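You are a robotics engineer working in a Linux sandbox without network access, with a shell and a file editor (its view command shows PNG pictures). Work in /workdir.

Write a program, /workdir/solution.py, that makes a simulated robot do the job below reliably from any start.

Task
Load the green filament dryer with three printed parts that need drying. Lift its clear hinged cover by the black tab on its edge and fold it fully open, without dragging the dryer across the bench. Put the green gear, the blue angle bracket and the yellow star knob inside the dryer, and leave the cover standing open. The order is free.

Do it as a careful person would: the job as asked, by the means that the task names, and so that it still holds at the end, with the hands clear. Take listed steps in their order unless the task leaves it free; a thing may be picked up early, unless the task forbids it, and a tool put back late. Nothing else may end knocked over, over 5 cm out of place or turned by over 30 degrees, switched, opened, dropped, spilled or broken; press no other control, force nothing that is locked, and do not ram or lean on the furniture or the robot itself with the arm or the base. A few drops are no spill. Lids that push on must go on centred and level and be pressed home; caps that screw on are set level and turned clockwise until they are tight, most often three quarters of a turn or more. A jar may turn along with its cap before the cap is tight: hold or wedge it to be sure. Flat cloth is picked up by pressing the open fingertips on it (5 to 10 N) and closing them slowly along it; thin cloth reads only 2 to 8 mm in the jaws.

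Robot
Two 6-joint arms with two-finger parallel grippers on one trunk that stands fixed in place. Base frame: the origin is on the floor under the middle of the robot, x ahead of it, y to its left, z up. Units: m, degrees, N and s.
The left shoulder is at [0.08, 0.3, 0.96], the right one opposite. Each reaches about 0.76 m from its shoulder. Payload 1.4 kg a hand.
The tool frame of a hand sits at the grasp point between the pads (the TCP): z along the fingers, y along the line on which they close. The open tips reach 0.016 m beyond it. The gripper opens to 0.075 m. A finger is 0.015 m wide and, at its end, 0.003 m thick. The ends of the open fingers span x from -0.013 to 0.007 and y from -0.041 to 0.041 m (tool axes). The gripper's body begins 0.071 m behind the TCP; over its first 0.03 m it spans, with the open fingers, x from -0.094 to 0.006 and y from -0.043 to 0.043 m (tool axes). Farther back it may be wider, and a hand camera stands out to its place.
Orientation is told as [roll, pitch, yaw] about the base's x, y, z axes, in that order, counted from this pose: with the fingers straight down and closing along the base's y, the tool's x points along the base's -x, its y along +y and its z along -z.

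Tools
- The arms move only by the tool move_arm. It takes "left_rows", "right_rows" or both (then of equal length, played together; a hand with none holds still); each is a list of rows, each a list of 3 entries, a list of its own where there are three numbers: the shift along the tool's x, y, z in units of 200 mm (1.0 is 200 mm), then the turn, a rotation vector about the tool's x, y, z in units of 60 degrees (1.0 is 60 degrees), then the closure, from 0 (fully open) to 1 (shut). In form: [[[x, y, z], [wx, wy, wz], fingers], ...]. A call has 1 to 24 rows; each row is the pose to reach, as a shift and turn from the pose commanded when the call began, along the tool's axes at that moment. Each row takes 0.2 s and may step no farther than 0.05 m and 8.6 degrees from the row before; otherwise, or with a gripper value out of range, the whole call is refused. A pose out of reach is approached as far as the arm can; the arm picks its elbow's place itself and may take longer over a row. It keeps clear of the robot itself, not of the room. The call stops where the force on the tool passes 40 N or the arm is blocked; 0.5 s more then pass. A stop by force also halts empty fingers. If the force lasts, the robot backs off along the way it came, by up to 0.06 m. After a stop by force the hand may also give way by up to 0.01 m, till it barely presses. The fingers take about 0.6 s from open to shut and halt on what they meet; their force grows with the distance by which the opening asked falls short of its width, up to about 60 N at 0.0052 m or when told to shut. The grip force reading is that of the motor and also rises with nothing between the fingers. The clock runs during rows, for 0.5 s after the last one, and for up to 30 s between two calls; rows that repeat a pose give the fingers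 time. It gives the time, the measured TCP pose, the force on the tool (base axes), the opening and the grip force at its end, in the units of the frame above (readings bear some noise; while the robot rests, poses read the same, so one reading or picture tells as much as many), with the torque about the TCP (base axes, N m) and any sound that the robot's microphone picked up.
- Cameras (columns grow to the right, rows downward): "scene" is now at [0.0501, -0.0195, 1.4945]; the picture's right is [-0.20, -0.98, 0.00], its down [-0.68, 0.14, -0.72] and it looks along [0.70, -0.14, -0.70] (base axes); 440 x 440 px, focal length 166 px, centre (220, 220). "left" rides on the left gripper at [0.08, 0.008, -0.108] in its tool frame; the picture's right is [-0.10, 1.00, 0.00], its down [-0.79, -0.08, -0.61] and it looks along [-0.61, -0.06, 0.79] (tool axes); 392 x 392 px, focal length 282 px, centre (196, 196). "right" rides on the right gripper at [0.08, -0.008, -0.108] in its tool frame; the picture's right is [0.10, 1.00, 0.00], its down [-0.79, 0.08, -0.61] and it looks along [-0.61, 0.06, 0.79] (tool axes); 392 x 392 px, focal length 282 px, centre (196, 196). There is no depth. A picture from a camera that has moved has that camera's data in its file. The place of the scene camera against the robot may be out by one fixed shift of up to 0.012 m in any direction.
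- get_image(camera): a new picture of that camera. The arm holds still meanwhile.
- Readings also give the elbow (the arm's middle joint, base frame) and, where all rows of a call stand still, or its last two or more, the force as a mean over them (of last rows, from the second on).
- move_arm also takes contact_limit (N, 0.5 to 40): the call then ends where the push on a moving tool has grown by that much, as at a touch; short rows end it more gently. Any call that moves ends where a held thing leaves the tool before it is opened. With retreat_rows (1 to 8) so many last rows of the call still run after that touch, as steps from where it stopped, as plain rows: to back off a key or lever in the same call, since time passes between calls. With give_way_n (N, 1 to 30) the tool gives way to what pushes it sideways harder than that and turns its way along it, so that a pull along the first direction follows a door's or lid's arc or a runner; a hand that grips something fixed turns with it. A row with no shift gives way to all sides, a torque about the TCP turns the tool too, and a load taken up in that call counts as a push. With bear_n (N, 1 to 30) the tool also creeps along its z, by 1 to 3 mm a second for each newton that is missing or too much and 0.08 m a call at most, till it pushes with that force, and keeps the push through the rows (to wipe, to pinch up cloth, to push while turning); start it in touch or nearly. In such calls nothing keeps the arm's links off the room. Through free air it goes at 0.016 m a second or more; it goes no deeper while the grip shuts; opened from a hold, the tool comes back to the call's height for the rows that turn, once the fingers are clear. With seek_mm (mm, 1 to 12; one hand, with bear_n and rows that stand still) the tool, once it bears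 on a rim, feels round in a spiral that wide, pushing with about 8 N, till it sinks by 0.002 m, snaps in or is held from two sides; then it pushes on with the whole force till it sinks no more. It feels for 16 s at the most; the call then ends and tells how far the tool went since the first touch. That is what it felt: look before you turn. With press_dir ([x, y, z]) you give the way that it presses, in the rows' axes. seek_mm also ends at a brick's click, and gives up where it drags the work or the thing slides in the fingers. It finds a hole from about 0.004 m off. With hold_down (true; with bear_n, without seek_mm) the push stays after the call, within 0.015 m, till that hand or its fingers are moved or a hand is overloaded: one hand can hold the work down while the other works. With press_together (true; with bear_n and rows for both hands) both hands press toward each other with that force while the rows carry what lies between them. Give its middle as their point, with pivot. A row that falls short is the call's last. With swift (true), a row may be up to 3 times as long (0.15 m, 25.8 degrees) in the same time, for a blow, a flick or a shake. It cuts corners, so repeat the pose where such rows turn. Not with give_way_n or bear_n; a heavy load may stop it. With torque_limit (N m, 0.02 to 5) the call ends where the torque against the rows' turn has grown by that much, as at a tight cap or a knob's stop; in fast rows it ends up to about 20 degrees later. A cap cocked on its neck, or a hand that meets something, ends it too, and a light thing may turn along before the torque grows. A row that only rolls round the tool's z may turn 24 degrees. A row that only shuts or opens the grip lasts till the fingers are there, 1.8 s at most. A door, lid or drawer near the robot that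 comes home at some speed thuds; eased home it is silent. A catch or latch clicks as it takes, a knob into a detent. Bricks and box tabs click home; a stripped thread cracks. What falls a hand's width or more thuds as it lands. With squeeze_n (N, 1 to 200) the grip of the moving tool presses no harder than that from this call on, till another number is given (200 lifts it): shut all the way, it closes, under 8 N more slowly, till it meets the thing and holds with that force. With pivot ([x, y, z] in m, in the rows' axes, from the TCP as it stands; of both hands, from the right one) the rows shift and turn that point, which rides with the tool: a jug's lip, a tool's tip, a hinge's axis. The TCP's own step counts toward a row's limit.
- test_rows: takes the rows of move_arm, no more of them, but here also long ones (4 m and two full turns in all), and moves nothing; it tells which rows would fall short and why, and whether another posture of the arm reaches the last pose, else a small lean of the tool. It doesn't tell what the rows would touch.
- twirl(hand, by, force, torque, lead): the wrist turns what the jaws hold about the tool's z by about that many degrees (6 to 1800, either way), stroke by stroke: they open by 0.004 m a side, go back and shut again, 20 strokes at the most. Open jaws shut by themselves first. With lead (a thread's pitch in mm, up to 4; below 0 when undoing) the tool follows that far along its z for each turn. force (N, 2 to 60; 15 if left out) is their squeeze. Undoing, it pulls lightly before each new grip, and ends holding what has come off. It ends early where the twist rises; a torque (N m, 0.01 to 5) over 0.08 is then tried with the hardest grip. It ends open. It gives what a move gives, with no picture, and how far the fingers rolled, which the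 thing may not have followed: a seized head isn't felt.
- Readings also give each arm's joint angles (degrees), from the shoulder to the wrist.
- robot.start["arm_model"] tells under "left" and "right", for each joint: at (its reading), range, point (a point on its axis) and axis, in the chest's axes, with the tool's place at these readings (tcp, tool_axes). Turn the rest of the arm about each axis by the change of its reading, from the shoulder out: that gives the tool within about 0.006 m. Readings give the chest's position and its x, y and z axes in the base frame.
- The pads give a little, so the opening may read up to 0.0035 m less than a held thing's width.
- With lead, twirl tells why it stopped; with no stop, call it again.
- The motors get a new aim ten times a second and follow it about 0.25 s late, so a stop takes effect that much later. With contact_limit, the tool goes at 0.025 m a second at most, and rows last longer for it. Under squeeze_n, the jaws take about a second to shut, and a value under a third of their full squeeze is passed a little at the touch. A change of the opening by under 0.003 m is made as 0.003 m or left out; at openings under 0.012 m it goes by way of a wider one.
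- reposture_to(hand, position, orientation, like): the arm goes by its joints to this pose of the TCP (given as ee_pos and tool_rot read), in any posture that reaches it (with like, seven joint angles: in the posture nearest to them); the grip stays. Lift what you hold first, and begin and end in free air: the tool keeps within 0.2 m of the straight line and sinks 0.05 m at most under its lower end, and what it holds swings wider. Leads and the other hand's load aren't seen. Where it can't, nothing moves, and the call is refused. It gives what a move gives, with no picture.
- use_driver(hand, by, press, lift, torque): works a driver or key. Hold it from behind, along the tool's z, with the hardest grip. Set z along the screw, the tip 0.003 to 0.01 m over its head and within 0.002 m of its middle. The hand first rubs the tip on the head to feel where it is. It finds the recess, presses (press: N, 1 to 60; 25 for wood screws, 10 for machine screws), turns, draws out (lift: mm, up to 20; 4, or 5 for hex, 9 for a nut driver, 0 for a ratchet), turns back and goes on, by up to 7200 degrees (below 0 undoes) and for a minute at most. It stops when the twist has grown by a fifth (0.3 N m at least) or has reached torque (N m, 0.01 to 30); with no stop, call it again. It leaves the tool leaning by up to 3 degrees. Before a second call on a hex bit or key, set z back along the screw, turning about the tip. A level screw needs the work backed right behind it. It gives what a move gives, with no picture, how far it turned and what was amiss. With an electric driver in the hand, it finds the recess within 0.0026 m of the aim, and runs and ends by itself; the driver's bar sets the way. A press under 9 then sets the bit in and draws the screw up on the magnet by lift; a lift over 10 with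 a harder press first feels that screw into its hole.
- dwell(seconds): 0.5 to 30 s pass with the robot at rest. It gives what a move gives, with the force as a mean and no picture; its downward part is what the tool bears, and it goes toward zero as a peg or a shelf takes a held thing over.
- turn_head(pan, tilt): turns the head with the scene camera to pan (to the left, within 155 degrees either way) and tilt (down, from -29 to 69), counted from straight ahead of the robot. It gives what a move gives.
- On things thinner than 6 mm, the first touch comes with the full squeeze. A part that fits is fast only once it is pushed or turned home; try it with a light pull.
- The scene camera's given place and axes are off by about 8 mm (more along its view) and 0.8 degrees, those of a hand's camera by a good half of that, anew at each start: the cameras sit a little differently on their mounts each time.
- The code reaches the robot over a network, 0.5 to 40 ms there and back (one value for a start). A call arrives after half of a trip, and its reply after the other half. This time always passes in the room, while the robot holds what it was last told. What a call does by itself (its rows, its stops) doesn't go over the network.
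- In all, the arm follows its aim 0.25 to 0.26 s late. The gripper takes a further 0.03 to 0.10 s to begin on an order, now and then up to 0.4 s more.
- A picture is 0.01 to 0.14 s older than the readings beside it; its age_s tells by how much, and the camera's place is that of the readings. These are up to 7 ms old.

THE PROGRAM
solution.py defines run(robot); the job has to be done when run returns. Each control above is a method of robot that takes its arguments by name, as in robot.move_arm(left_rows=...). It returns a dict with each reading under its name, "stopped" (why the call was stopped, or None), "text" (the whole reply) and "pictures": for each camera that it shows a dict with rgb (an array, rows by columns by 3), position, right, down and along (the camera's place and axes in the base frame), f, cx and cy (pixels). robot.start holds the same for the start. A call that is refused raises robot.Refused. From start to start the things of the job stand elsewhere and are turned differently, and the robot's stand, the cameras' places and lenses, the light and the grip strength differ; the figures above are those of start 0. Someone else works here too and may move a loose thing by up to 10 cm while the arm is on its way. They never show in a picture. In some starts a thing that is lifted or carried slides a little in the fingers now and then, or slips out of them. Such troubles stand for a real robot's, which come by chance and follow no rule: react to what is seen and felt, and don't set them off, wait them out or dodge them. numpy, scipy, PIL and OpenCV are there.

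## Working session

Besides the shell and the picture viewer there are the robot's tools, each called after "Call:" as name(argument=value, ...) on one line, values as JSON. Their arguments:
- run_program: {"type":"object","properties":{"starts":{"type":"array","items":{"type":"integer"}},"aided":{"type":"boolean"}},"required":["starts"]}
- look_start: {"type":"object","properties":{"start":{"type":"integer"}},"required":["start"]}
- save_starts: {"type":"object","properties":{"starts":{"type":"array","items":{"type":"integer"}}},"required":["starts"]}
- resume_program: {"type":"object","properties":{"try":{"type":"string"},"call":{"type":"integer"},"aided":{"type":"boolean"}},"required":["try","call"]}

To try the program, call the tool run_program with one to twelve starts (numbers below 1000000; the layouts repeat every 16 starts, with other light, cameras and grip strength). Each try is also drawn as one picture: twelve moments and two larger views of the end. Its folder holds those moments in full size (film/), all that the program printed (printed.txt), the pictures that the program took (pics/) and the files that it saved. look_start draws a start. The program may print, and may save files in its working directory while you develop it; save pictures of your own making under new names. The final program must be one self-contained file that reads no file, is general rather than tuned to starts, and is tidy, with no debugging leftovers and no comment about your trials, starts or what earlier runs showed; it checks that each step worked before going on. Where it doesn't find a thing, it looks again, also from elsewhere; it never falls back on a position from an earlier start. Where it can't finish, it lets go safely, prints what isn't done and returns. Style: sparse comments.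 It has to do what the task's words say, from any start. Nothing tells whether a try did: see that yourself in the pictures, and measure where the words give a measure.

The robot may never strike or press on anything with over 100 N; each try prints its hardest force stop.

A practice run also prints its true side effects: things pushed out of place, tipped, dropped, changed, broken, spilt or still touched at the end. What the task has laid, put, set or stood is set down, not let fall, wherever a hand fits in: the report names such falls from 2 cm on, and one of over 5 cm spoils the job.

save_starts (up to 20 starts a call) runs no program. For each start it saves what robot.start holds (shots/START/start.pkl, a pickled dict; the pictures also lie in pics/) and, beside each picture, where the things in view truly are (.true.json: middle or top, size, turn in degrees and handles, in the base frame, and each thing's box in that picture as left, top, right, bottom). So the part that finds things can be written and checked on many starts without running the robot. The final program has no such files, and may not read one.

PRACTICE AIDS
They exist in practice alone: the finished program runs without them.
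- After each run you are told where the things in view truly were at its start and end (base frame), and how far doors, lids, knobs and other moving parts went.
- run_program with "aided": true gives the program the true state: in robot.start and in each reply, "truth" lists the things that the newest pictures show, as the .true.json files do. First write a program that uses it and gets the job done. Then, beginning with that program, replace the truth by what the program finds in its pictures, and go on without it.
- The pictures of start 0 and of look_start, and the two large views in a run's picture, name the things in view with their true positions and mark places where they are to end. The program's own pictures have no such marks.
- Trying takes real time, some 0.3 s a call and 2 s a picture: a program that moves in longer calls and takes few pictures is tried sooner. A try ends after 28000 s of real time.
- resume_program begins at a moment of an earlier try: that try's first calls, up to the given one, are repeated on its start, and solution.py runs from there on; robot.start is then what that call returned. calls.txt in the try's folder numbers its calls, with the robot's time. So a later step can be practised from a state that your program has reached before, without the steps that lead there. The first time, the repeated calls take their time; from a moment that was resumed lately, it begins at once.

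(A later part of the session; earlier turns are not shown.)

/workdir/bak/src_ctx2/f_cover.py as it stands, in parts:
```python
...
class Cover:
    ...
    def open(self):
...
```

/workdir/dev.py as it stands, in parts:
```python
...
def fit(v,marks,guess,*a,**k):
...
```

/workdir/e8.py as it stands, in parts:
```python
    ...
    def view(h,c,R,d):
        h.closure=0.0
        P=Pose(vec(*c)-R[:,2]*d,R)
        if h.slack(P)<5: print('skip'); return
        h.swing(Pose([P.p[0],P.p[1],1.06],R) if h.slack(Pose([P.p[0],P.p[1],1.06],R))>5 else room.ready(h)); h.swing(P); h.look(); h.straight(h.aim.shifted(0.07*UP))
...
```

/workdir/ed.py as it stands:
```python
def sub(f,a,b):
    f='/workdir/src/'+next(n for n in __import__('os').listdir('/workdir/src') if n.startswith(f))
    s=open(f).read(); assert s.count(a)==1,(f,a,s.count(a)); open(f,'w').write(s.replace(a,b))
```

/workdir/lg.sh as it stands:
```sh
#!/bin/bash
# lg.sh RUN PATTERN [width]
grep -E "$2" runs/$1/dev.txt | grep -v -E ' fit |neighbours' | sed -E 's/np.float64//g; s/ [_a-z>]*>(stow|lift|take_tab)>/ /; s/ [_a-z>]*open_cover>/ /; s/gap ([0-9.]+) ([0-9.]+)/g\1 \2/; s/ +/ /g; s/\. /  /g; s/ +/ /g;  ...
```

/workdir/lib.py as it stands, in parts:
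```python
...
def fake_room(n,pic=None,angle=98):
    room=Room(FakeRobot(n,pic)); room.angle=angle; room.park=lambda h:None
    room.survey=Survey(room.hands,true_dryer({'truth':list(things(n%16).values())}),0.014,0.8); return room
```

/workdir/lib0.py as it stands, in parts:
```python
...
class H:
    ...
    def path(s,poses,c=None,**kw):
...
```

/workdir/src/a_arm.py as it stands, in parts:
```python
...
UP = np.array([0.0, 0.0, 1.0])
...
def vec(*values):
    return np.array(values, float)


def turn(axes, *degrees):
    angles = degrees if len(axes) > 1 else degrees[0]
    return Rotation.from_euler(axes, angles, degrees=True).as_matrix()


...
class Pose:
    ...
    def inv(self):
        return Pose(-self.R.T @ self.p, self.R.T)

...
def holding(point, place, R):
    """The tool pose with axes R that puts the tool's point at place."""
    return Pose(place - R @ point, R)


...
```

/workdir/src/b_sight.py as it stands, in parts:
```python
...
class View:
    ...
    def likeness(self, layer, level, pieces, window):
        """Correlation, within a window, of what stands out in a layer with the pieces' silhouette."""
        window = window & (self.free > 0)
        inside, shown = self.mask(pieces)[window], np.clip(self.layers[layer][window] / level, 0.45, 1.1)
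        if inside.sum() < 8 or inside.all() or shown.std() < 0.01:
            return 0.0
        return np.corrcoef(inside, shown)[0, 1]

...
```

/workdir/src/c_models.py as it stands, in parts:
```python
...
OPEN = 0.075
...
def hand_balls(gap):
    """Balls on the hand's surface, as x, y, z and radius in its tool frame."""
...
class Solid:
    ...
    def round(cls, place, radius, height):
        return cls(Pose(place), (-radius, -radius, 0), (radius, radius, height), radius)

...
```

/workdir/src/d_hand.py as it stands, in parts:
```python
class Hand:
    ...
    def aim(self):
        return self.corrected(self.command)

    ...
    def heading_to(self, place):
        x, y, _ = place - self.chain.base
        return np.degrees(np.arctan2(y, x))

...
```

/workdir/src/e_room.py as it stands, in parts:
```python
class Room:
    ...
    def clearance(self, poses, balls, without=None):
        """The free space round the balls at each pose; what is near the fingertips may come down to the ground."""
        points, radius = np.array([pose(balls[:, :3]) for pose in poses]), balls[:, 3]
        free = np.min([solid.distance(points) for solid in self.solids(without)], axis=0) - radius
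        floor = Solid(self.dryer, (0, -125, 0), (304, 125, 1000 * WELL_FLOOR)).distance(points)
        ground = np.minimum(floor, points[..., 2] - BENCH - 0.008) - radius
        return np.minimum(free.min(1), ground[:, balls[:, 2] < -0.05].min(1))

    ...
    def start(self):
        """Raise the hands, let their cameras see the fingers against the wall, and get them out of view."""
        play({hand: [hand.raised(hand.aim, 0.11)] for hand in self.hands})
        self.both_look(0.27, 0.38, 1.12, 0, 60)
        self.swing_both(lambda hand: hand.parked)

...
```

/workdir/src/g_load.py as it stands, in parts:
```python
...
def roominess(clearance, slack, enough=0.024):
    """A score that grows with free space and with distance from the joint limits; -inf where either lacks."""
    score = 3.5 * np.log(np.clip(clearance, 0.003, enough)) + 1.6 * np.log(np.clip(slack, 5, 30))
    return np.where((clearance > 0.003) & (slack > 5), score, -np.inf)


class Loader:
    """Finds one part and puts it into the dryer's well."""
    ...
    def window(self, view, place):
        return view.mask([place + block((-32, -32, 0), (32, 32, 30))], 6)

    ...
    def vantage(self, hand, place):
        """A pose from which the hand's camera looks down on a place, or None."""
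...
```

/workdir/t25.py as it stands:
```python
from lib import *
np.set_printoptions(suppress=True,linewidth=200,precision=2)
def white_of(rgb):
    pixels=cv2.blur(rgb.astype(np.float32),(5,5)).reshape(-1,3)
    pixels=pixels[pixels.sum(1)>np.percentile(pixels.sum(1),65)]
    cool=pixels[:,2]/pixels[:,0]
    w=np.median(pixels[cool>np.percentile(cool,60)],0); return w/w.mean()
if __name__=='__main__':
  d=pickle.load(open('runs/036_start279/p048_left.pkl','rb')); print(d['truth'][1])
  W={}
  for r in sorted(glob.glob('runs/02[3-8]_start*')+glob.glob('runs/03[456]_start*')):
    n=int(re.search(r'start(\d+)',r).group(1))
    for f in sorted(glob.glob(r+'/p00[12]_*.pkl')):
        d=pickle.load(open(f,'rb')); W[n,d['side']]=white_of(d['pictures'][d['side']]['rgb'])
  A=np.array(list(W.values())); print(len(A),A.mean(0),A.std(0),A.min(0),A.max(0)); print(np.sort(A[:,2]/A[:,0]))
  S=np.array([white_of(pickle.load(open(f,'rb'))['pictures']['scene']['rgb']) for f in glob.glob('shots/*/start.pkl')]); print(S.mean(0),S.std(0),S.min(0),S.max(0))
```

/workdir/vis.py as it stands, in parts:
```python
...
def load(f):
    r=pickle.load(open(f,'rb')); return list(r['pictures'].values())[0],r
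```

```bash
cd /workdir; cat src/g_load.py src/h_run.py; cat dev.py
```

```text
NIP = vec(0, 0, 0.011)  # tool point that holds a part
TIP_CORNERS = vec([0.007, 0, 0.016], [-0.007, 0, 0.016])
SIGHT_LINE = vec([0.022, 0, -0.024, 0], [0.04, 0, -0.05, 0.002], [0.06, 0, -0.08, 0.004])
HOVER = 0.05
EMPTY = 0.0008  # fingers that close further hold nothing
CARRY = DECK + 0.025  # of a carried part's foot above the bench

# How a part is taken (the hand's yaw, lean and side tilt), its pose in the hand, and the hand's pose in the well.
Plan = namedtuple("Plan", "hand grip angles held place")


def roominess(clearance, slack, enough=0.024):
    """A score that grows with free space and with distance from the joint limits; -inf where either lacks."""
    score = 3.5 * np.log(np.clip(clearance, 0.003, enough)) + 1.6 * np.log(np.clip(slack, 5, 30))
    return np.where((clearance > 0.003) & (slack > 5), score, -np.inf)


class Loader:
    """Finds one part and puts it into the dryer's well."""

    def __init__(self, room, part):
        self.room, self.part = room, part
        self.job = f"putting the {part.name} in"
        self.hand = None
        self.failed = []

    def spots_in(self, view, level):
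        """Places on the bench or the dryer where the view shows the part's colour in about its size."""
        room, part, eye = self.room, self.part, view.pose.p
        middle = 0.3 * part.lies[0].height
        for spot in view.spots(part.layer, level, BENCH + middle, 0.35 * part.width, 1.8 * part.width):
            deck, floor, bench = (eye + (spot - eye) * (BENCH + z + middle - eye[2]) / (spot - eye)[2] - middle * UP
                                  for z in (DECK, WELL_FLOOR, 0))
            on_deck = Solid(room.dryer, *DRYER_BOXES[0]).distance(deck - 0.01 * UP) < -0.004
            on_engraver = room.engraver and Solid(room.engraver, (0, -225, 0), (450, 225, 99)).distance(bench) <= 0
            if on_deck:
                yield deck
            if room.in_well(floor):
                yield floor
            elif not on_deck and not on_engraver:
                yield bench

    def spots(self, views):
        """Those places in all the views, the nearest to the dryer first; fainter ones only where there is none."""
        for share in (1.0, 0.7):
            places = [place for view in views for place in self.spots_in(view, share * self.part.level)]
            if places:
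                break
        return sorted(places, key=lambda place: np.linalg.norm(place - self.room.dryer(vec(0.1, 0, 0))))

    def window(self, view, place):
        return view.mask([place + block((-32, -32, 0), (32, 32, 30))], 6)

    def match(self, view, lie, guess, shift, heading):
        """Fit the part near a guess; gives how alike picture and fit are, the lie and the pose."""
        layer, level = self.part.layer, self.part.level
        pose, _ = view.fit([(layer, lie.pieces, 140)], guess, shift, 0, heading, [1])
        return view.likeness(layer, level, [pose(piece) for piece in lie.pieces], self.window(view, pose.p)), lie, pose

    def recognise(self, view):
        """Try the part's lies and headings on each spot of its colour; True if one fits."""
        part, found = self.part, []
        for place in self.spots([view])[:3]:
            window = self.window(view, place)
            for rank, lie in enumerate(part.lies):
                guesses = [Pose(place, turn("z", yaw)) for yaw in range(0, lie.period, 20)]
                guesses.sort(key=lambda pose: -view.likeness(part.layer, part.level, [pose(p) for p in lie.pieces], window))
                for guess in guesses[:5 if rank == 0 else 3]:
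                    alike, lie, pose = self.match(view, lie, guess, vec(0.006, 0.006, 0.001), 15)
                    found.append((alike - 0.02 * (rank > 0), lie, pose))
        alike, lie, pose = max(found, key=lambda item: item[0], default=(0, None, None))
        if alike > 0.65:
            part.lie, part.pose = lie, pose
        return alike > 0.65

    def vantage(self, hand, place):
        """A pose from which the hand's camera looks down on a place, or None."""
        poses, costs = [], []
        for swing, lean, distance in product((0, -30, 30), (10, 20, 30, 40, 50), (0.11, 0.14)):
            poses.append(holding(vec(0, 0, distance), place, aim(hand.heading_to(place) + swing, lean)))
            costs.append(lean / 20 + abs(swing) / 40 + 20 * distance)
        slack = np.array([hand.chain.slack(pose) for pose in poses])
        scores = roominess(self.room.clearance(poses, hand_balls(OPEN)) - 0.015, slack) - costs
        return poses[scores.argmax()] if np.isfinite(scores.max()) else None

    def take_up(self, hand):
        self.room.park(hand.other)
        self.hand, hand.closure = hand, 0.0

    def inspect(self, place):
        """Look down on a place, and once more if the part shows off to one side."""
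        for _ in range(2):
            hands = sorted(self.room.hands, key=lambda hand: np.linalg.norm(place - hand.chain.base) - 0.15 * (hand is self.hand))
            hand, pose = next(((hand, pose) for hand in hands if (pose := self.vantage(hand, place))), (None, None))
            if not hand:
                return False
            self.take_up(hand)
            self.room.travel(hand, pose)
            view = hand.look()
            found = self.recognise(view)
            near = [self.part.pose.p] if found else self.spots([view])
            if not near or np.linalg.norm(near[0] - place) < 0.03:
                break
            place = near[0]
        return found

    def places(self):
        """Where to look: where the part last was, where the overview shows it, then all round the dryer."""
        if self.part.pose:
            yield self.part.pose.p
        self.part.pose = None
        yield from self.spots(self.room.overview())[:3]
        for x, y in ((0.16, 0), (0, 0.2), (0.17, 0.2), (0, 0.33), (-0.06, 0), (0, -0.2), (0.15, -0.17), (0, -0.33)):
            yield self.room.dryer(vec(x, y, 0))

    def grasp(self, grip, angles):
        pose = holding(NIP, self.part.pose(grip.point), aim(*angles))
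        return pose.shifted(UP * max(self.part.pose.p[2] + grip.floor - pose(TIP_CORNERS)[:, 2].min(), 0))

    def picks(self, hand):
        """Ways to grasp the part, with their scores."""
        part = self.part
        heading = hand.heading_to(part.pose.p)
        for grip in part.lie.grips:
            if grip.heading is None:
                swings = range(-96, 97, 12)
            else:
                swings = wrap(part.pose.yaw() + grip.heading + vec(-90, 90) - heading)
            sides = (0, -12, 12) if grip.width < 0.04 else (0,)
            angles = list(product(heading + np.array(swings), range(10, 51, 5), sides))
            poses = [self.grasp(grip, each) for each in angles]
            slack = np.array([hand.chain.slack(pose) for pose in poses])
            scores = roominess(self.room.clearance(poses, np.r_[hand_balls(grip.opening), SIGHT_LINE], part), slack)
            scores -= [abs(yaw - heading) / 90 + abs(lean - 24) / 16 + abs(side) / 9 for yaw, lean, side in angles]
            for plan in self.failed:
                scores -= [0.8 * (grip is plan.grip) + 0.4 * (lean == plan.angles[1]) for _, lean, _ in angles]
            for score, each in zip(scores, angles):
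                if score > -np.inf:
                    yield score - grip.cost, Plan(hand, grip, each, self.grasp(grip, each[:2]).inv() @ part.pose, None)

    def loaded_balls(self, plan):
        corners = plan.held(self.part.lie.corners)
        return np.r_[hand_balls(plan.grip.opening), np.c_[corners, np.zeros(len(corners))]]

    def setting_down(self, plan):
        """The score of the best place in the well for a part held as planned, and the hand's pose there."""
        room, hand = self.room, plan.hand
        poses, costs = [], []
        for x, y, swing, tip in product((0.112, 0.13, 0.17), (0.064, 0, -0.064), (0, -25, 25), (0, -8, 8, -15, 15)):
            spot = room.dryer(vec(x, y, WELL_FLOOR))
            R = aim(hand.heading_to(spot) + swing, plan.angles[1] + tip)
            corners = plan.held(self.part.lie.corners) @ R.T
            poses.append(Pose(spot - vec(*(R @ plan.held.p)[:2], corners[:, 2].min()), R))
            costs.append(abs(swing) / 90 + abs(tip) / 10 + 15 * (x - 0.112) + 12 * abs(y - 0.064 * hand.sign))
        slack = np.array([hand.chain.slack(pose) for pose in poses])
        scores = roominess(room.clearance(poses, self.loaded_balls(plan), self.part), slack, 0.016) - costs
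        return scores.max(), poses[scores.argmax()]

    def drift(self, plan):
        """A step aside on the way up from the part, which takes the hand away from what stands close by."""
        pick = self.grasp(plan.grip, plan.angles)
        steps = [0 * UP] + [turn("z", angle)[:, 0] * 0.024 for angle in range(0, 360, 30)]
        poses = [pick.shifted(share * step + height * UP) for step in steps for share, height in ((0.5, 0.012), (1, 0.024), (1, 0.07))]
        free = self.room.clearance(poses, self.loaded_balls(plan), self.part).reshape(len(steps), -1)
        return steps[np.minimum(free, 0.02).sum(1).argmax()]

    def way_in(self, plan):
        """The loaded hand's way from just above the bench to just above the well's floor, or None."""
        hand, pick = plan.hand, self.grasp(plan.grip, plan.angles)
        aside = pick.shifted(self.drift(plan) + 0.024 * UP)
        lifted = hand.raised(aside, max(BENCH + CARRY - self.part.pose.p[2] - 0.024, 0.01))
        over = hand.raised(plan.place, CARRY - WELL_FLOOR)
        across = self.room.route(hand, lifted, over, self.loaded_balls(plan), self.part)
        down = line(over, plan.place.shifted(0.014 * UP), 0.015)
        return across and line(pick, aside, 0.007) + line(aside, lifted, 0.015) + across + down

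    def plan(self):
        for hand in sorted(self.room.hands, key=lambda hand: hand is not self.hand):
            places, plans = {}, []
            for score, plan in sorted(self.picks(hand), key=lambda item: -item[0])[:60]:
                kind = id(plan.grip), plan.angles[1]
                if kind not in places:
                    places[kind] = self.setting_down(plan)
                plans.append((score + places[kind][0], plan._replace(place=places[kind][1])))
            for score, plan in sorted(plans, key=lambda item: -item[0])[:12]:
                if score > -np.inf and self.way_in(plan):
                    return plan
        raise Failed("no hand can take it where it lies")

    def follow_part(self, plan, first):
        """Look at the part again and bring the plan up to date; fails if it is not where it was first seen."""
        part = self.part
        alike, _, pose = self.match(plan.hand.look(), part.lie, first, vec(0.005, 0.005, 0.0015), 4)
        if alike < 0.45 or np.linalg.norm(pose.p - first.p) > 0.018:
            raise Failed("it was moved")
        turned = 0 if plan.grip.heading is None else wrap(pose.yaw() - part.pose.yaw())
        part.pose = pose
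        return plan._replace(angles=plan.angles + vec(turned, 0, 0))

    def pick(self, plan):
        hand, grip = plan.hand, plan.grip
        self.take_up(hand)
        hand.closure = 1 - grip.opening / OPEN
        first, drift = self.part.pose, self.drift(plan)
        self.room.travel(hand, hand.raised(self.grasp(grip, plan.angles).shifted(drift / 2), HOVER), grip.opening)
        for away, within, tries in ((0.016 * UP + drift / 5, 0.003, 3), (0 * UP, 0.002, 2), (0 * UP, 0.003, 1)):
            plan = self.follow_part(plan, first)
            if not hand.settle(self.grasp(grip, plan.angles).shifted(away), within, tries):
                raise Failed("the hand was stopped above it")
        hand.grip(0, squeeze_n=22)
        if not EMPTY < hand.gap < grip.opening - 0.006:
            raise Failed("the fingers missed it")
        return plan

    def carry(self, plan):
        """Take the part over the well; if the hand does not get there with it, put it back."""
        hand, start = plan.hand, plan.hand.aim
        way = self.way_in(plan)
        if not way:
            raise Failed("there is no clear way into the dryer")
        done = 0
        for _ in range(3):
            arrived = hand.follow(way[done:])
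            if hand.gap < EMPTY or hand.squeeze < 8:
                raise Failed("it slipped from the fingers")
            if arrived:
                return
            done = int(np.argmin([hand.pose.gap_to(pose)[0] for pose in way]))
        hand.follow(way[:done][::-1] + [start])
        raise Failed("the hand was stopped on its way into the dryer")

    def set_down(self, plan):
        hand = plan.hand
        hand.settle(plan.place.shifted(0.010 * UP), 0.005, 1)
        hand.shift(plan.place.shifted(-0.005 * UP), 0.004)
        self.part.pose = Pose([*(hand.pose @ plan.held).p[:2], BENCH + WELL_FLOOR])
        self.release(plan)

    def release(self, plan):
        hand = plan.hand
        hand.grip(plan.grip.opening)
        hand.straight(hand.raised(hand.aim, HOVER), 0.012)

    def stow(self):
        """Carry on until the part is seen in the well."""
        trouble = "it does not stay in the dryer"
        for _ in range(8):
            plan = None
            try:
                if not any(self.inspect(place) for place in self.places()):
                    trouble = "it is nowhere to be seen"
                    break
                if self.room.in_well(self.part.pose.p):
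                    return
                plan = self.plan()
                plan = self.pick(plan)
                self.carry(plan)
                self.set_down(plan)
            except Failed as reason:
                trouble = reason
                if plan:
                    self.failed.append(plan)
                    self.release(plan)
        raise Failed(trouble)


def load_dryer(room, loaders, undone):
    """Open the cover and put the parts in; then look over the bench, and see again to whatever is amiss."""
    views = open_cover(room)
    del undone[COVER_JOB]
    for loader in loaders:
        loader.part.pose = next((Pose(place) for place in loader.spots(views)), None)
    for _ in range(2):
        for loader in loaders:
            try:
                loader.stow()
                undone.pop(loader.job, None)
            except Failed as reason:
                undone[loader.job] = reason
        undone[COVER_JOB] = "it was not seen standing open at the end"
        views = open_cover(room)
        del undone[COVER_JOB]
        loaders = [each for each in loaders if each.job in undone or not any(map(room.in_well, each.spots(views)))]
        if not loaders:
            break


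def run(robot):
    room = Room(robot)
    loaders = [Loader(room, part) for part in room.parts]
    undone = dict.fromkeys([COVER_JOB] + [loader.job for loader in loaders], "the work stopped before it")
    try:
        room.start()
        load_dryer(room, loaders, undone)
    except (Failed, robot.Refused) as reason:
        print(f"Stopped: {reason}.")
    for job, reason in undone.items():
        print(f"Not done: {job} ({reason}).")


import pickle, sys, traceback, time
np.set_printoptions(precision=4,suppress=True,linewidth=200)
LOGF=open('dev.txt','w')
def log(*a): print(*a,file=LOGF,flush=True)
def T(r,n): return next((t for t in r.get('truth',[]) if t['name']==n),None)
class Spy:
    def __init__(s,robot): s._r=robot; s.last=robot.start; s.n=0; s.pics=0; s.lastpic={}
    def __getattr__(s,k):
        f=getattr(s._r,k)
        if k in('start','Refused'): return f
        def call(**kw):
            r=f(**kw); s.n+=1
            if k=='get_image':
                s.pics+=1; s.lastpic=r; pickle.dump({'pictures':r['pictures'],'truth':r.get('truth',[]),'state':{a:b for a,b in s.last.items() if a not in('pictures','truth','text','arm_model')},'side':kw['camera']},open(f'p{s.pics:03d}_{kw["camera"]}.pkl','wb'))
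            else: s.last=r
            return r
        return call
def where(skip=2):
    return '>'.join(f.name for f in traceback.extract_stack()[:-skip] if f.name not in('<module>','run','follow','straight','play','_play','call','main') and 'solution' in f.filename)[-46:]
_play=play
def play(paths,**o):
    ok=_play(paths,**o)
    for h in paths:
        r=h.robot.last; lid=T(r,'filament dryer lid'); d=T(r,'filament dryer')
        extra=[(k,v) for k,v in r.items() if 'out of reach' in k or 'sound' in k or 'hear' in k]
        log(h.robot.n,h.side[0],r['clock'],where(),h.pose.p.round(3),'e',((h.pose.p-h.aim.p)*1000).round(0),'F',np.round(r[h.side+'_wrist_force']),'gap',h.gap,r[h.side+'_grasp_force'],r['stopped'] or '',extra or '',f"lid {lid['now']}" if lid else '',(d['centre'],d['yaw'],d['tilt']) if d else '')
    return ok
_fit=View.fit
def fit(v,marks,guess,*a,**k):
    pose,share=_fit(v,marks,guess,*a,**k); fit.n+=1
    if 'match' not in where(): log('   fit',fit.n,where(),marks[0][0],'share %.2f'%share,'at',pose.p.round(4),'moved',((pose.p-guess.p)*1000).round(1),np.degrees(rotvec(pose.R@guess.R.T)).round(1))
    if 'match' not in where() and (share>0.35 or v.rgb.shape[0]==392):
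        im=cv2.resize(v.rgb,None,fx=2,fy=2,interpolation=cv2.INTER_CUBIC)
        P,n,e,c,seen=v.edges(marks,pose,2.5); px=v.project(pose(P))
        for a,b,w,s,nn in zip(px,e,c,seen,n):
            if s>0.5: cv2.circle(im,tuple(np.int32(((a+.5)*2-.5)*16)),14,(255,0,255) if w>0.5 and abs((a-b)@nn)<1.2 else (0,255,255),-1,cv2.LINE_AA,4)
        cv2.imwrite(f'fit{fit.n:03d}.jpg',im[...,::-1])
    return pose,share
fit.n=0; View.fit=fit
_upd=Survey.update
def upd(s,h,seen):
    ok=_upd(s,h,seen); log('   survey',ok,h.offsets.round(1),s.state[12:].round(4)); return ok
Survey.update=upd

NAMES={'green gear':'plastic gear','blue angle bracket':'plastic bracket','yellow star knob':'yellow knob'}
def ptruth(robot,part):
    t=T(robot.lastpic,NAMES[part.name]) if hasattr(robot,'lastpic') else None
    return (t['centre'],t['yaw'],t['tilt']) if t else ''
_Finit=Failed.__init__
def Finit(s,*a): _Finit(s,*a); log('!! FAILED',where(),*a); print('F:',*a)
Failed.__init__=Finit
def drawpart(v,part,lie,pose,name):
    im=cv2.resize(v.rgb,None,fx=2,fy=2,interpolation=cv2.INTER_CUBIC)
    for pc in lie.pieces:
        px=v.project(pose(pc)); h=cv2.convexHull(np.int32(((px+.5)*2-.5)*16)); cv2.polylines(im,[h],True,(255,0,255),1,cv2.LINE_AA,4)
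    cv2.imwrite(name,im[...,::-1])
_match=Loader.match
def match(s,v,lie,guess,shift,heading):
    r=_match(s,v,lie,guess,shift,heading); s.matches=getattr(s,'matches',[])+[r]
    if 'follow_part' in where():
        log('   follow',s.room.robot.pics,s.part.name,'alike %.2f'%r[0],r[2].p.round(4),round(r[2].yaw()),'moved',((r[2].p-guess.p)*1000).round(1),ptruth(s.room.robot,s.part))
        drawpart(v,s.part,r[1],r[2],f'part{s.room.robot.pics:03d}.jpg')
    return r
Loader.match=match
_rec=Loader.recognise
def rec(s,v):
    s.matches=[]; ok=_rec(s,v)
    best=sorted(s.matches,key=lambda m:-m[0])
    log('   recognise',s.room.robot.pics,s.part.name,ok,[(round(m[0],2),s.part.lies.index(m[1]),round(m[2].yaw())) for m in best[:4]],best[0][2].p.round(4) if best else '',ptruth(s.room.robot,s.part))
    if best: drawpart(v,s.part,best[0][1],best[0][2],f'part{s.room.robot.pics:03d}.jpg')
    return ok
Loader.recognise=rec
_plan=Loader.plan
def plan(s):
    t=time.process_time(); p=_plan(s)
    log('   plan',s.part.name,p.hand.side,'grip',p.grip.width,p.grip.point.round(3),np.round(p.angles),'place',s.room.dryer.inv()(p.place.p).round(3),'%.1fs'%(time.process_time()-t)); return p
Loader.plan=plan
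_fn=Room.find_spool
def fn(s,v):
    _fn(s,v); log('   neighbours',len(v),'dryer',s.survey and s.survey.state[12:].round(3),'eng',s.engraver and s.engraver(vec(0,.2,0)).round(3),'spool',s.spool and s.spool.p.round(3))
Room.find_spool=fn
_run=run
def run(robot):
    spy=Spy(robot); _run(spy); print('calls',spy.n,'pics',spy.pics,'clock',spy.last['clock'])
```

```bash
cd /workdir; cat > t28.py <<'E'
import pickle, numpy as np
np.set_printoptions(suppress=True,linewidth=200,precision=2)
R=pickle.load(open('/tmp/t27.pkl','rb'))
for name in ('green gear','blue angle bracket','yellow star knob'):
  for bal in (0,1):
    for true in (1,0):
        A=np.array([r[6:] for r in R if r[3]==name and r[2]==bal and r[5]==true and (r[4] or not true)])
        if len(A)==0: continue
        print(name,'bal',bal,'true',true,len(A))
        if true:
            for j,n in enumerate(('alike','share','level','vis')): print('    ',n,np.percentile(A[:,j],[0,2,5,25,50,100]))
        else:
            for a in A[np.argsort(-A[:,0])][:7]: print('      ',a)
E
python3 t28.py
```

```text
green gear bal 0 true 1 49
     alike [0.48 0.5  0.65 0.92 0.94 0.97]
     share [0.03 0.08 0.43 0.53 0.65 0.79]
     level [0.11 0.16 0.37 0.74 0.88 1.05]
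     vis [1. 1. 1. 1. 1. 1.]
green gear bal 0 true 0 3
       [0.37 0.05 0.21 1.  ]
       [0.27 0.   0.14 1.  ]
       [0.26 0.   0.14 1.  ]
green gear bal 1 true 1 49
     alike [0.48 0.5  0.65 0.91 0.94 0.97]
     share [0.03 0.08 0.44 0.52 0.65 0.79]
     level [0.12 0.18 0.37 0.72 0.88 1.07]
     vis [1. 1. 1. 1. 1. 1.]
green gear bal 1 true 0 3
       [0.37 0.05 0.22 1.  ]
       [0.27 0.   0.15 1.  ]
       [0.26 0.   0.15 1.  ]
blue angle bracket bal 0 true 1 45
     alike [0.73 0.76 0.8  0.88 0.93 0.96]
     share [0.5  0.52 0.53 0.68 0.77 0.99]
     level [0.37 0.46 0.56 0.66 0.74 0.91]
     vis [0.92 0.99 1.   1.   1.   1.  ]
blue angle bracket bal 1 true 1 45
     alike [0.81 0.83 0.85 0.91 0.93 0.97]
     share [0.53 0.57 0.58 0.69 0.77 0.99]
     level [0.51 0.57 0.62 0.7  0.76 0.91]
     vis [0.92 0.98 1.   1.   1.   1.  ]
yellow star knob bal 0 true 1 49
     alike [0.52 0.52 0.55 0.86 0.91 0.95]
     share [0.33 0.36 0.39 0.5  0.61 0.87]
     level [0.65 0.66 0.7  0.9  1.   1.37]
     vis [0.9 1.  1.  1.  1.  1. ]
yellow star knob bal 0 true 0 31
       [0.88 0.19 0.73 0.37]
       [0.87 0.08 0.64 0.96]
       [0.82 0.04 0.66 0.98]
       [0.74 0.11 0.64 0.95]
       [0.73 0.   0.67 0.96]
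       [0.69 0.06 0.62 1.  ]
       [0.69 0.02 0.61 0.96]
yellow star knob bal 1 true 1 49
     alike [0.8  0.86 0.87 0.89 0.9  0.95]
     share [0.37 0.49 0.49 0.55 0.64 0.84]
     level [0.64 0.8  0.85 0.95 1.   1.39]
     vis [0.9 1.  1.  1.  1.  1. ]
yellow star knob bal 1 true 0 20
       [0.78 0.08 0.62 0.98]
       [0.72 0.05 0.65 0.97]
       [0.71 0.   0.62 0.96]
       [0.7  0.02 0.65 1.  ]
       [0.69 0.07 0.62 1.  ]
       [0.68 0.01 0.61 0.99]
       [0.67 0.03 0.68 1.  ]
```

```bash
cd /workdir; cat > t28.py <<'E'
import pickle, numpy as np
np.set_printoptions(suppress=True,linewidth=200,precision=2)
R=pickle.load(open('/tmp/t27.pkl','rb'))
for r in R:
    if r[2]==1 and r[5]==1 and r[4] and (r[6]<0.85 or r[7]<0.45): print(r[:6],np.array(r[6:]))
print(max(r[7] for r in R if r[2]==1 and r[5]==0), sorted(round(r[7],2) for r in R if r[2]==1 and r[5]==0))
E
python3 t28.py; cat t26.py; cat lib.py
```

```text
('028_start16', 17, 1, 'blue angle bracket', True, 1) [0.81 0.57 0.67 1.  ]
('028_start20', 17, 1, 'blue angle bracket', True, 1) [0.84 0.72 0.75 1.  ]
('028_start24', 16, 1, 'green gear', True, 1) [0.93 0.42 0.72 1.  ]
('028_start26', 24, 1, 'yellow star knob', True, 1) [0.8  0.37 0.64 0.9 ]
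('034_start4', 41, 1, 'blue angle bracket', True, 1) [0.84 0.76 0.82 1.  ]
('036_start238', 20, 1, 'green gear', True, 1) [0.5  0.03 0.2  1.  ]
('036_start238', 21, 1, 'green gear', True, 1) [0.48 0.45 0.12 1.  ]
('036_start238', 27, 1, 'green gear', True, 1) [0.5  0.08 0.18 1.  ]
0.07822668 [np.float32(0.0), np.float32(0.0), np.float32(0.0), np.float32(0.0), np.float32(0.0), np.float32(0.0), np.float32(0.0), np.float32(0.01), np.float32(0.02), np.float32(0.02), np.float32(0.03), np.float32(0.03), np.float32(0.03), np.float32(0.04), np.float32(0.05), np.float32(0.05), np.float32(0.05), np.float32(0.05), np.float32(0.06), np.float32(0.07), np.float32(0.07), np.float32(0.07), np.float32(0.08)]
# collects recognise/follow views with corrected poses
from lib import *
import lib,os
from t25 import white_of
NAMES={'green gear':'plastic gear','blue angle bracket':'plastic bracket','yellow star knob':'yellow knob'}
out=[]
for r in sorted(glob.glob('runs/028_start*')+glob.glob('runs/03[46]_start*')):
    n=int(re.search(r'start(\d+)',r).group(1))
    pic=lambda k: pickle.load(open(glob.glob(f'{r}/p{k:03d}_*.pkl')[0],'rb'))
    room=fake_room(n); H={h.side[0]:h for h in room.hands}; white={}
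    L=open(r+'/dev.txt').read().split('\n')
    cal=[l for l in L if 'calibrate' in l][:2]
    for h,l,k in zip(room.hands,cal,(1,2)):
        p=np.array(re.search(r'at \[(.*?)\]',l)[1].split(),float); h.calibrated=True
        d=pic(k); white[h.side]=white_of(d['pictures'][h.side]['rgb'])
        v=View(d['pictures'][h.side]); h.mount=Pose(-p)@h.told_mount
    last='l'
    for l in L:
        m=re.match(r'\d+ ([lr]) ',l)
        if m: last=m[1]
        m=re.match(r'\s+survey \w+ \[(.*?)\] \[(.*?)\]',l)
        if m: H[last].offsets[:]=np.array(m[1].split(),float); room.survey.state[12:]=np.array(m[2].split(),float)
        m=re.match(r'\s+(recognise|follow) (\d+) (green gear|blue angle bracket|yellow star knob)',l)
        if m:
            d=pic(int(m[2])); h=H[d['side'][0]]; room.robot.pic=d['pictures'][d['side']]; h.gap=d['state'][d['side']+'_finger_gap']
            v=h.look(); t=T(d,NAMES[m[3]])
            extra=None
            if m[1]=='follow': extra=re.search(r'\[(.*?)\] (-?\d+)',l).groups()
            out.append(dict(run=r[5:],k=int(m[2]),kind=m[1],part=m[3],pic=room.robot.pic,pose=(v.pose.p,v.pose.R),free=v.free>0,white=white[h.side],dryer=room.survey.state[12:].copy(),n=n,truth={k:T(d,x) for k,x in NAMES.items()},extra=extra))
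pickle.dump(out,open('/tmp/t26.pkl','wb')); print(len(out),sum(o['kind']=='recognise' for o in out))
import glob
from vis import *
for _f in sorted(glob.glob('/workdir/src/*.py')): exec(compile(open(_f).read(),_f,'exec'))
STARTS=(0,1,3,4,6,7,9,10,13,14)
def T(r,n): return next((t for t in r.get('truth',[]) if t['name']==n),None)
def true_dryer(r):
    lid=T(r,'filament dryer lid'); piv=np.array(lid['pivot']); ax=lid['axis']; hd=np.array(lid['handles'][0])
    yaw=np.degrees(np.arctan2(piv[1]-hd[1],piv[0]-hd[0])) if lid['now']<5 else np.degrees(np.arctan2(-ax[0],ax[1])); return Pose(piv,turn('z',yaw))@Pose([-0.304,0,-0.071])
def overlay(v,marks,pose,k=2,im=None,reach=2.5):
    if im is None: im=cv2.resize(v.rgb,None,fx=k,fy=k,interpolation=cv2.INTER_CUBIC)
    P,n,e,c,seen=v.edges(marks,pose,reach); px=v.project(pose(P))
    for a,b,w,s,nn in zip(px,e,c,seen,n):
        if s<0.5: continue
        ok=w>0.5 and abs((a-b)@nn)<1.2
        cv2.circle(im,tuple(np.int32(((a+.5)*k-.5)*16)),14,(255,0,255) if ok else (0,255,255),-1,cv2.LINE_AA,4)
    return im
def things(s):
    th={}
    for c in('scene','left','right'):
        for t in json.load(open(f'/workdir/shots/{s}/pics/000_{c}.true.json'))['things']: th[t['name']]=t
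    return th
def chains(s):
    st=pickle.load(open(f'/workdir/shots/{s}/start.pkl','rb'))
    return {k:Chain(st['arm_model'][k],st['chest position']) for k in('left','right')}

SCENES=[sorted(glob.glob(f'/workdir/runs/015_start{s}/*scene.pkl'))[-1] for s in(1,7,14,5)]+[f'/workdir/runs/009_start{s}/scene.pkl' for s in STARTS]
def wire(v,pieces,pose,im,k,col=(255,0,255)):
    for pc in pieces:
        px=v.project(pose(pc)); h=cv2.convexHull(np.int32(((px+.5)*k-.5)*16)); cv2.polylines(im,[h],True,col,1,cv2.LINE_AA,4)
    return im
import re
def startno(f): return int(re.search(r'start(\d+)',f).group(1))%16
def true_engraver(s):
    t=things(s); 
    if 'laser engraver lid' in t: pv=t['laser engraver lid']['pivot']
    return Pose([pv[0]-0.89+0.484,pv[1],BENCH])
class FakeRobot:
    def __init__(s,n,pic=None): s.start=pickle.load(open(f'/workdir/shots/{n%16}/start.pkl','rb')); s.pic=pic
    def get_image(s,camera): return {'pictures':{camera:s.pic}}
def fake_room(n,pic=None,angle=98):
    room=Room(FakeRobot(n,pic)); room.angle=angle; room.park=lambda h:None
    room.survey=Survey(room.hands,true_dryer({'truth':list(things(n%16).values())}),0.014,0.8); return room
```

```bash
cd /workdir; ./lg.sh 036_start238 'recognise|plan|follow |FAILED' 170; cat mont.py | head -30
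```

```text
 recognise 16 gear True [((0.93), 0, -3)] [ 0.4172 -0.0455 0.8498] ([0.413, -0.043, 0.858], -11.0, 0)
 plan gear right grip 0.016 [0 0 0.012] [35 35 0] place [ 0.1 -0.067 0.06 ] 1.3s
 follow 17 gear alike 0.93 [ 0.4185 -0.0464 0.8499] -2 moved [ 1.3 -0.8 0.1] ([0.413, -0.043, 0.858], -11.0, 0)
 follow 18 gear alike 0.90 [ 0.4177 -0.0466 0.8492] -3 moved [ 0.4 -1.1 -0.6] ([0.413, -0.043, 0.858], -11.0, 0)
 follow 19 gear alike 0.87 [ 0.417 -0.046 0.8491] -3 moved [-0.3 -0.4 -0.7] ([0.413, -0.043, 0.858], -11.0, 0)
 recognise 20 gear False [((0.53), 0, 3), ((0.26), 0, 0)] [0.605 0.115 0.8808] ([0.571, 0.087, 0.888], -36.0, 0)
 recognise 21 gear False [((0.48), 0, 1), ((0.37), 0, -1)] [0.5862 0.0862 0.879 ] ([0.571, 0.087, 0.888], -36.0, 0)
 recognise 26 gear True [((0.89), 0, -5)] [0.5762 0.0846 0.8802] ([0.571, 0.087, 0.888], -36.0, 0)
 recognise 27 gear False [((0.5), 0, -1), ((0.27), 0, 0)] [0.5896 0.1022 0.8793] ([0.571, 0.087, 0.888], -36.0, 0)
 recognise 28 gear True [((0.88), 0, 1)] [0.5779 0.0882 0.8801] ([0.571, 0.087, 0.888], -36.0, 0)
 recognise 29 bracket True [((0.9), 0, -31), ((0.9), 0, -33), ((0.9), 0, -32), ((0.89), 0, -31)] [0.5129 0.3621 0.8499] ([0.512, 0.36, 0.868], 59.0, 0)
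 recognise 30 bracket True [((0.92), 0, -31), ((0.92), 0, -32), ((0.92), 0, -32), ((0.82), 1, 58)] [0.5169 0.3608 0.8498] ([0.512, 0.36, 0.868], 59.0, 0)
 plan bracket left grip 0.036 [-0.016 0 0.018] [-31 25 0] place [0.11 0.058 0.058] 3.5s
 follow 31 bracket alike 0.92 [0.5177 0.3601 0.849 ] -32 moved [ 0.7 -0.7 -0.8] ([0.512, 0.36, 0.868], 59.0, 0)
 follow 32 bracket alike 0.93 [0.5184 0.3585 0.8483] -32 moved [ 1.4 -2.4 -1.5] ([0.512, 0.36, 0.868], 59.0, 0)
 follow 33 bracket alike 0.94 [0.5188 0.3581 0.8475] -32 moved [ 1.8 -2.7 -2.3] ([0.512, 0.36, 0.868], 59.0, 0)
 recognise 34 bracket True [((0.95), 0, 17), ((0.95), 0, 17), ((0.95), 0, 16), ((0.95), 0, 16)] [0.5931 0.2099 0.8796] ([0.585, 0.209, 0.898], 107.0, 0)
 recognise 35 knob True [((0.95), 0, 55), ((0.95), 0, -14), ((0.95), 0, 51), ((0.94), 0, -10)] [0.591 0.3185 0.8501] ([0.584, 0.317, 0.867], 55.0, 0)
 plan knob left grip 0.006 [-0.001 0 0.028] [-22 30 0] place [0.106 0.001 0.068] 1.6s
 follow 36 knob alike 0.95 [0.5911 0.3183 0.8498] 55 moved [ 0.1 -0.2 -0.3] ([0.584, 0.317, 0.867], 55.0, 0)
 follow 37 knob alike 0.93 [0.5911 0.3176 0.8496] 55 moved [ 0.1 -0.9 -0.5] ([0.584, 0.317, 0.867], 55.0, 0)
 follow 38 knob alike 0.91 [0.591 0.3181 0.8497] 55 moved [ 0 -0.4 -0.4] ([0.584, 0.317, 0.867], 55.0, 0)
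 recognise 39 knob True [((0.95), 0, 58), ((0.94), 0, -12), ((0.94), 0, 59), ((0.94), 0, 54)] [0.5716 0.1454 0.8804] ([0.564, 0.148, 0.897], 61.0, 0)
import sys
from PIL import Image, ImageDraw
def mont(files,out,cols=4,size=None):
    ims=[Image.open(f).convert('RGB') for f in files]
    s=size or max(i.size[0] for i in ims)
    W=Image.new('RGB',(cols*s,((len(ims)+cols-1)//cols)*s))
    for k,(im,f) in enumerate(zip(ims,files)):
        im=im.resize((s,int(s*im.size[1]/im.size[0])),Image.BICUBIC); ImageDraw.Draw(im).text((2,2),'/'.join(f.split('/')[-3:])[-34:],fill=(255,0,255))
        W.paste(im,((k%cols)*s,(k//cols)*s))
    W.save(out)
if __name__=='__main__':
    mont(sys.argv[4:],sys.argv[1],int(sys.argv[2]),int(sys.argv[3]))
```

```bash
cd /workdir; python3 mont.py /tmp/m.png 4 392 runs/036_start238/part020.jpg runs/036_start238/part021.jpg runs/036_start238/part026.jpg runs/036_start238/part027.jpg
```

```text
(no output)
```

View /tmp/m.png

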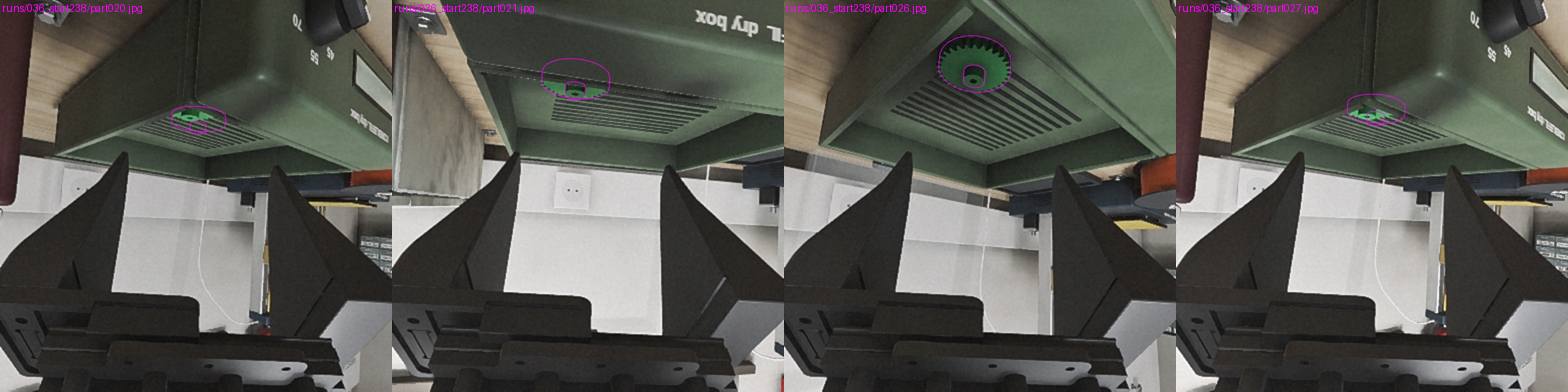

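```bash
cd /workdir; cat > t28.py <<'E'
from t25 import *
G={}
for f in glob.glob('shots/*/start.pkl'):
    st=pickle.load(open(f,'rb')); p=st['pictures']['scene']
    k='head' if 'head pan, tilt' in st else ('steep' if p['along'][2]<-0.65 else 'flat')
    G.setdefault(k,[]).append(white_of(p['rgb']))
for k,v in G.items():
    v=np.array(v); print(k,len(v),v.mean(0),v.std(0),v.min(0),v.max(0))
E
python3 t28.py; python3 t25.py | tail -8; cat ed.py
```

```text
head 97 [1.01 1.01 0.98] [0.02 0.01 0.02] [0.94 0.99 0.91] [1.08 1.02 1.04]
flat 7 [1.   1.01 0.99] [0.02 0.01 0.02] [0.96 1.   0.97] [1.02 1.01 1.03]
steep 12 [1.01 1.01 0.99] [0.03 0.01 0.03] [0.93 0.98 0.95] [1.04 1.02 1.05]
{'name': 'plastic gear', 'centre': [0.531, 0.008, 0.888], 'size': [0.056, 0.056, 0.016], 'yaw': 101.0, 'tilt': 0, 'foot_top_z': [0.88, 0.896]}
68 [1.01 1.01 0.98] [0.03 0.01 0.03] [0.91 0.98 0.87] [1.14 1.02 1.07]
[0.77 0.84 0.87 0.87 0.88 0.88 0.89 0.9  0.91 0.91 0.92 0.93 0.94 0.94 0.94 0.94 0.94 0.95 0.95 0.95 0.95 0.95 0.96 0.96 0.96 0.97 0.97 0.97 0.97 0.97 0.97 0.97 0.97 0.97 0.97 0.97 0.98 0.98 0.98
 0.98 0.98 0.99 0.99 0.99 0.99 0.99 0.99 0.99 1.   1.01 1.01 1.01 1.01 1.01 1.02 1.02 1.03 1.03 1.03 1.03 1.04 1.04 1.04 1.05 1.06 1.06 1.07 1.17]
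[1.01 1.01 0.98] [0.02 0.01 0.02] [0.93 0.98 0.91] [1.08 1.02 1.05]
def sub(f,a,b):
    f='/workdir/src/'+next(n for n in __import__('os').listdir('/workdir/src') if n.startswith(f))
    s=open(f).read(); assert s.count(a)==1,(f,a,s.count(a)); open(f,'w').write(s.replace(a,b))
```

```bash
cd /workdir; cat > /tmp/e.py <<'E'
import sys; sys.path.insert(0,'/workdir')
from ed import sub
sub('b','''class View:
    """A picture with its camera, and layers in which a thing stands out by about 1."""

    def __init__(self, picture):''','''def white_of(rgb):
    """A camera's colour cast, from the least warm of the bright pixels: the wall rather than the bench."""
    pixels = cv2.blur(rgb.astype(np.float32), (5, 5)).reshape(-1, 3) + 1
    pixels = pixels[pixels.sum(1) >= np.percentile(pixels.sum(1), 65)]
    cool = pixels[:, 2] / pixels[:, 0]
    white = np.median(pixels[cool >= np.percentile(cool, 60)], axis=0)
    return white / white.mean()


class View:
    """A picture with its camera, and layers in which a thing stands out by about 1."""

    def __init__(self, picture, white=None):''')
sub('b','''        r, g, b = cv2.GaussianBlur(self.rgb.astype(np.float32), (0, 0), 0.7).transpose(2, 0, 1)
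''','''        self.white = white_of(self.rgb) if white is None else white
        r, g, b = cv2.GaussianBlur(self.rgb / self.white, (0, 0), 0.7).transpose(2, 0, 1)
''')
sub('d','''        self.backdrop, self.calibrated = view.rgb, False
''','''        self.backdrop, self.calibrated, self.white = view.rgb, False, None
''')
sub('d','''        view = View(picture)
        self.reading = view.pose @ self.told_mount.inv()
''','''        view = View(picture, self.white)
        self.white = view.white
        self.reading = view.pose @ self.told_mount.inv()
''')
sub('g','''        pose, _ = view.fit([(layer, lie.pieces, 140)], guess, shift, 0, heading, [1])
        return view.likeness(layer, level, [pose(piece) for piece in lie.pieces], self.window(view, pose.p)), lie, pose
''','''        pose, share = view.fit([(layer, lie.pieces, 140)], guess, shift, 0, heading, [1])
        alike = view.likeness(layer, level, [pose(piece) for piece in lie.pieces], self.window(view, pose.p))
        return alike * min(share / 0.25, 1), lie, pose
''')
sub('g','''    def vantage(self, hand, place):
        """A pose from which the hand's camera looks down on a place, or None."""
        poses, costs = [], []
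        for swing, lean, distance in product((0, -30, 30), (10, 20, 30, 40, 50), (0.11, 0.14)):
            poses.append(holding(vec(0, 0, distance), place, aim(hand.heading_to(place) + swing, lean)))
            costs.append(lean / 20 + abs(swing) / 40 + 20 * distance)
        slack = np.array([hand.chain.slack(pose) for pose in poses])
        scores = roominess(self.room.clearance(poses, hand_balls(OPEN)) - 0.015, slack) - costs
        return poses[scores.argmax()] if np.isfinite(scores.max()) else None
''','''    def vantage(self, place):
        """A hand and a pose from which its camera looks down on a place: the nearer hand, unless its view is blocked."""
        room = self.room
        hands = sorted(room.hands, key=lambda hand: np.linalg.norm(place - hand.chain.base) - 0.15 * (hand is self.hand))
        for least, hand in product((0.008, -np.inf), hands):
            poses, costs = [], []
            for swing, lean, distance in product((0, -30, 30), (10, 20, 30, 40, 50), (0.11, 0.14)):
                poses.append(holding(vec(0, 0, distance), place, aim(hand.heading_to(place) + swing, lean)))
                costs.append(lean / 20 + abs(swing) / 40 + 20 * distance)
            slack = np.array([hand.chain.slack(pose) for pose in poses])
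            scores = roominess(room.clearance(poses, hand_balls(OPEN)) - 0.015, slack) - costs
            sight = room.clearance([Pose(place + 0.01 * UP, pose.R) for pose in poses], VIEW_LINE, self.part)
            scores[sight < least] = -np.inf
            if np.isfinite(scores.max()):
                return hand, poses[scores.argmax()]
        return None, None
''')
sub('g','''            hands = sorted(self.room.hands, key=lambda hand: np.linalg.norm(place - hand.chain.base) - 0.15 * (hand is self.hand))
            hand, pose = next(((hand, pose) for hand in hands if (pose := self.vantage(hand, place))), (None, None))
''','''            hand, pose = self.vantage(place)
''')
sub('g','''HOVER = 0.05
''','''VIEW_LINE = np.outer(np.arange(0.03, 0.15, 0.012), [0.33, 0, -0.94, 0])  # from a thing ahead of the tool to the camera
HOVER = 0.05
''')
E
python3 /tmp/e.py
cat > t29.py <<'E'
# follow views: likeness and share with balance
from lib import *
from multiprocessing import Pool
cv2.setNumThreads(1)
np.set_printoptions(suppress=True,linewidth=200,precision=2)
D=[o for o in pickle.load(open('/tmp/t26.pkl','rb')) if o['kind']=='follow']
def job(o):
    room=fake_room(o['n']); part=next(p for p in room.parts if p.name==o['part']); ld=Loader(room,part)
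    v=View(o['pic'],o['white']); v.pose=Pose(*o['pose']); v.free=o['free'].astype(np.float32)
    g=Pose(np.array(o['extra'][0].split(),float),turn('z',float(o['extra'][1]))); lie=part.lies[0]
    pose,share=v.fit([(part.layer,lie.pieces,140)],g,vec(.005,.005,.0015),0,4,[1])
    a=v.likeness(part.layer,part.level,[pose(p) for p in lie.pieces],ld.window(v,pose.p))
    return o['run'],o['k'],o['part'],a,share,v.layers['blue'].dtype
if __name__=='__main__':
    R=Pool(2).map(job,D,1); print(R[0])
    for n in ('green gear','blue angle bracket','yellow star knob'):
        A=np.array([r[3:5] for r in R if r[2]==n]); print(n,len(A),np.percentile(A,[0,2,5,25,50],axis=0).T)
    for r in R:
        if r[3]<0.65 or r[4]<0.3: print(r[:5])
E
python3 t29.py
```

```text
('028_start16', 13, 'green gear', np.float64(0.9310825824973077), np.float32(0.5535748), dtype('float32'))
green gear 69 [[0.67 0.68 0.75 0.86 0.91]
 [0.4  0.41 0.44 0.54 0.61]]
blue angle bracket 65 [[0.5  0.56 0.72 0.83 0.88]
 [0.38 0.43 0.45 0.51 0.56]]
yellow star knob 65 [[0.48 0.66 0.79 0.87 0.9 ]
 [0.01 0.1  0.33 0.43 0.48]]
('028_start17', 25, 'yellow star knob', np.float64(0.8470048529741485), np.float32(0.29444662))
('036_start279', 25, 'blue angle bracket', np.float64(0.5914860664020881), np.float32(0.5283019))
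('036_start279', 26, 'blue angle bracket', np.float64(0.5023437933418002), np.float32(0.490471))
('036_start279', 29, 'blue angle bracket', np.float64(0.5543402476679444), np.float32(0.5544205))
('036_start279', 37, 'yellow star knob', np.float64(0.6383531434357641), np.float32(0.014338528))
('036_start279', 38, 'yellow star knob', np.float64(0.4781349319632047), np.float32(0.0232649))
```

```bash
cd /workdir; cat > t30.py <<'E'
from lib import *
D=[o for o in pickle.load(open('/tmp/t26.pkl','rb')) if o['run']=='036_start279' and o['k'] in(25,26,29)]
ims=[]
for o in D:
    v=View(o['pic'],o['white']); L=np.clip(v.layers['blue']/0.4,0,1.1)/1.1
    ims.append(np.r_[np.uint8(np.clip(v.rgb/v.white,0,255))[:290],np.uint8(255*np.dstack([L]*3))[:290]])
cv2.imwrite('/tmp/m.png',np.hstack(ims)[...,::-1])
E
python3 t30.py
```

```text
(no output)
```

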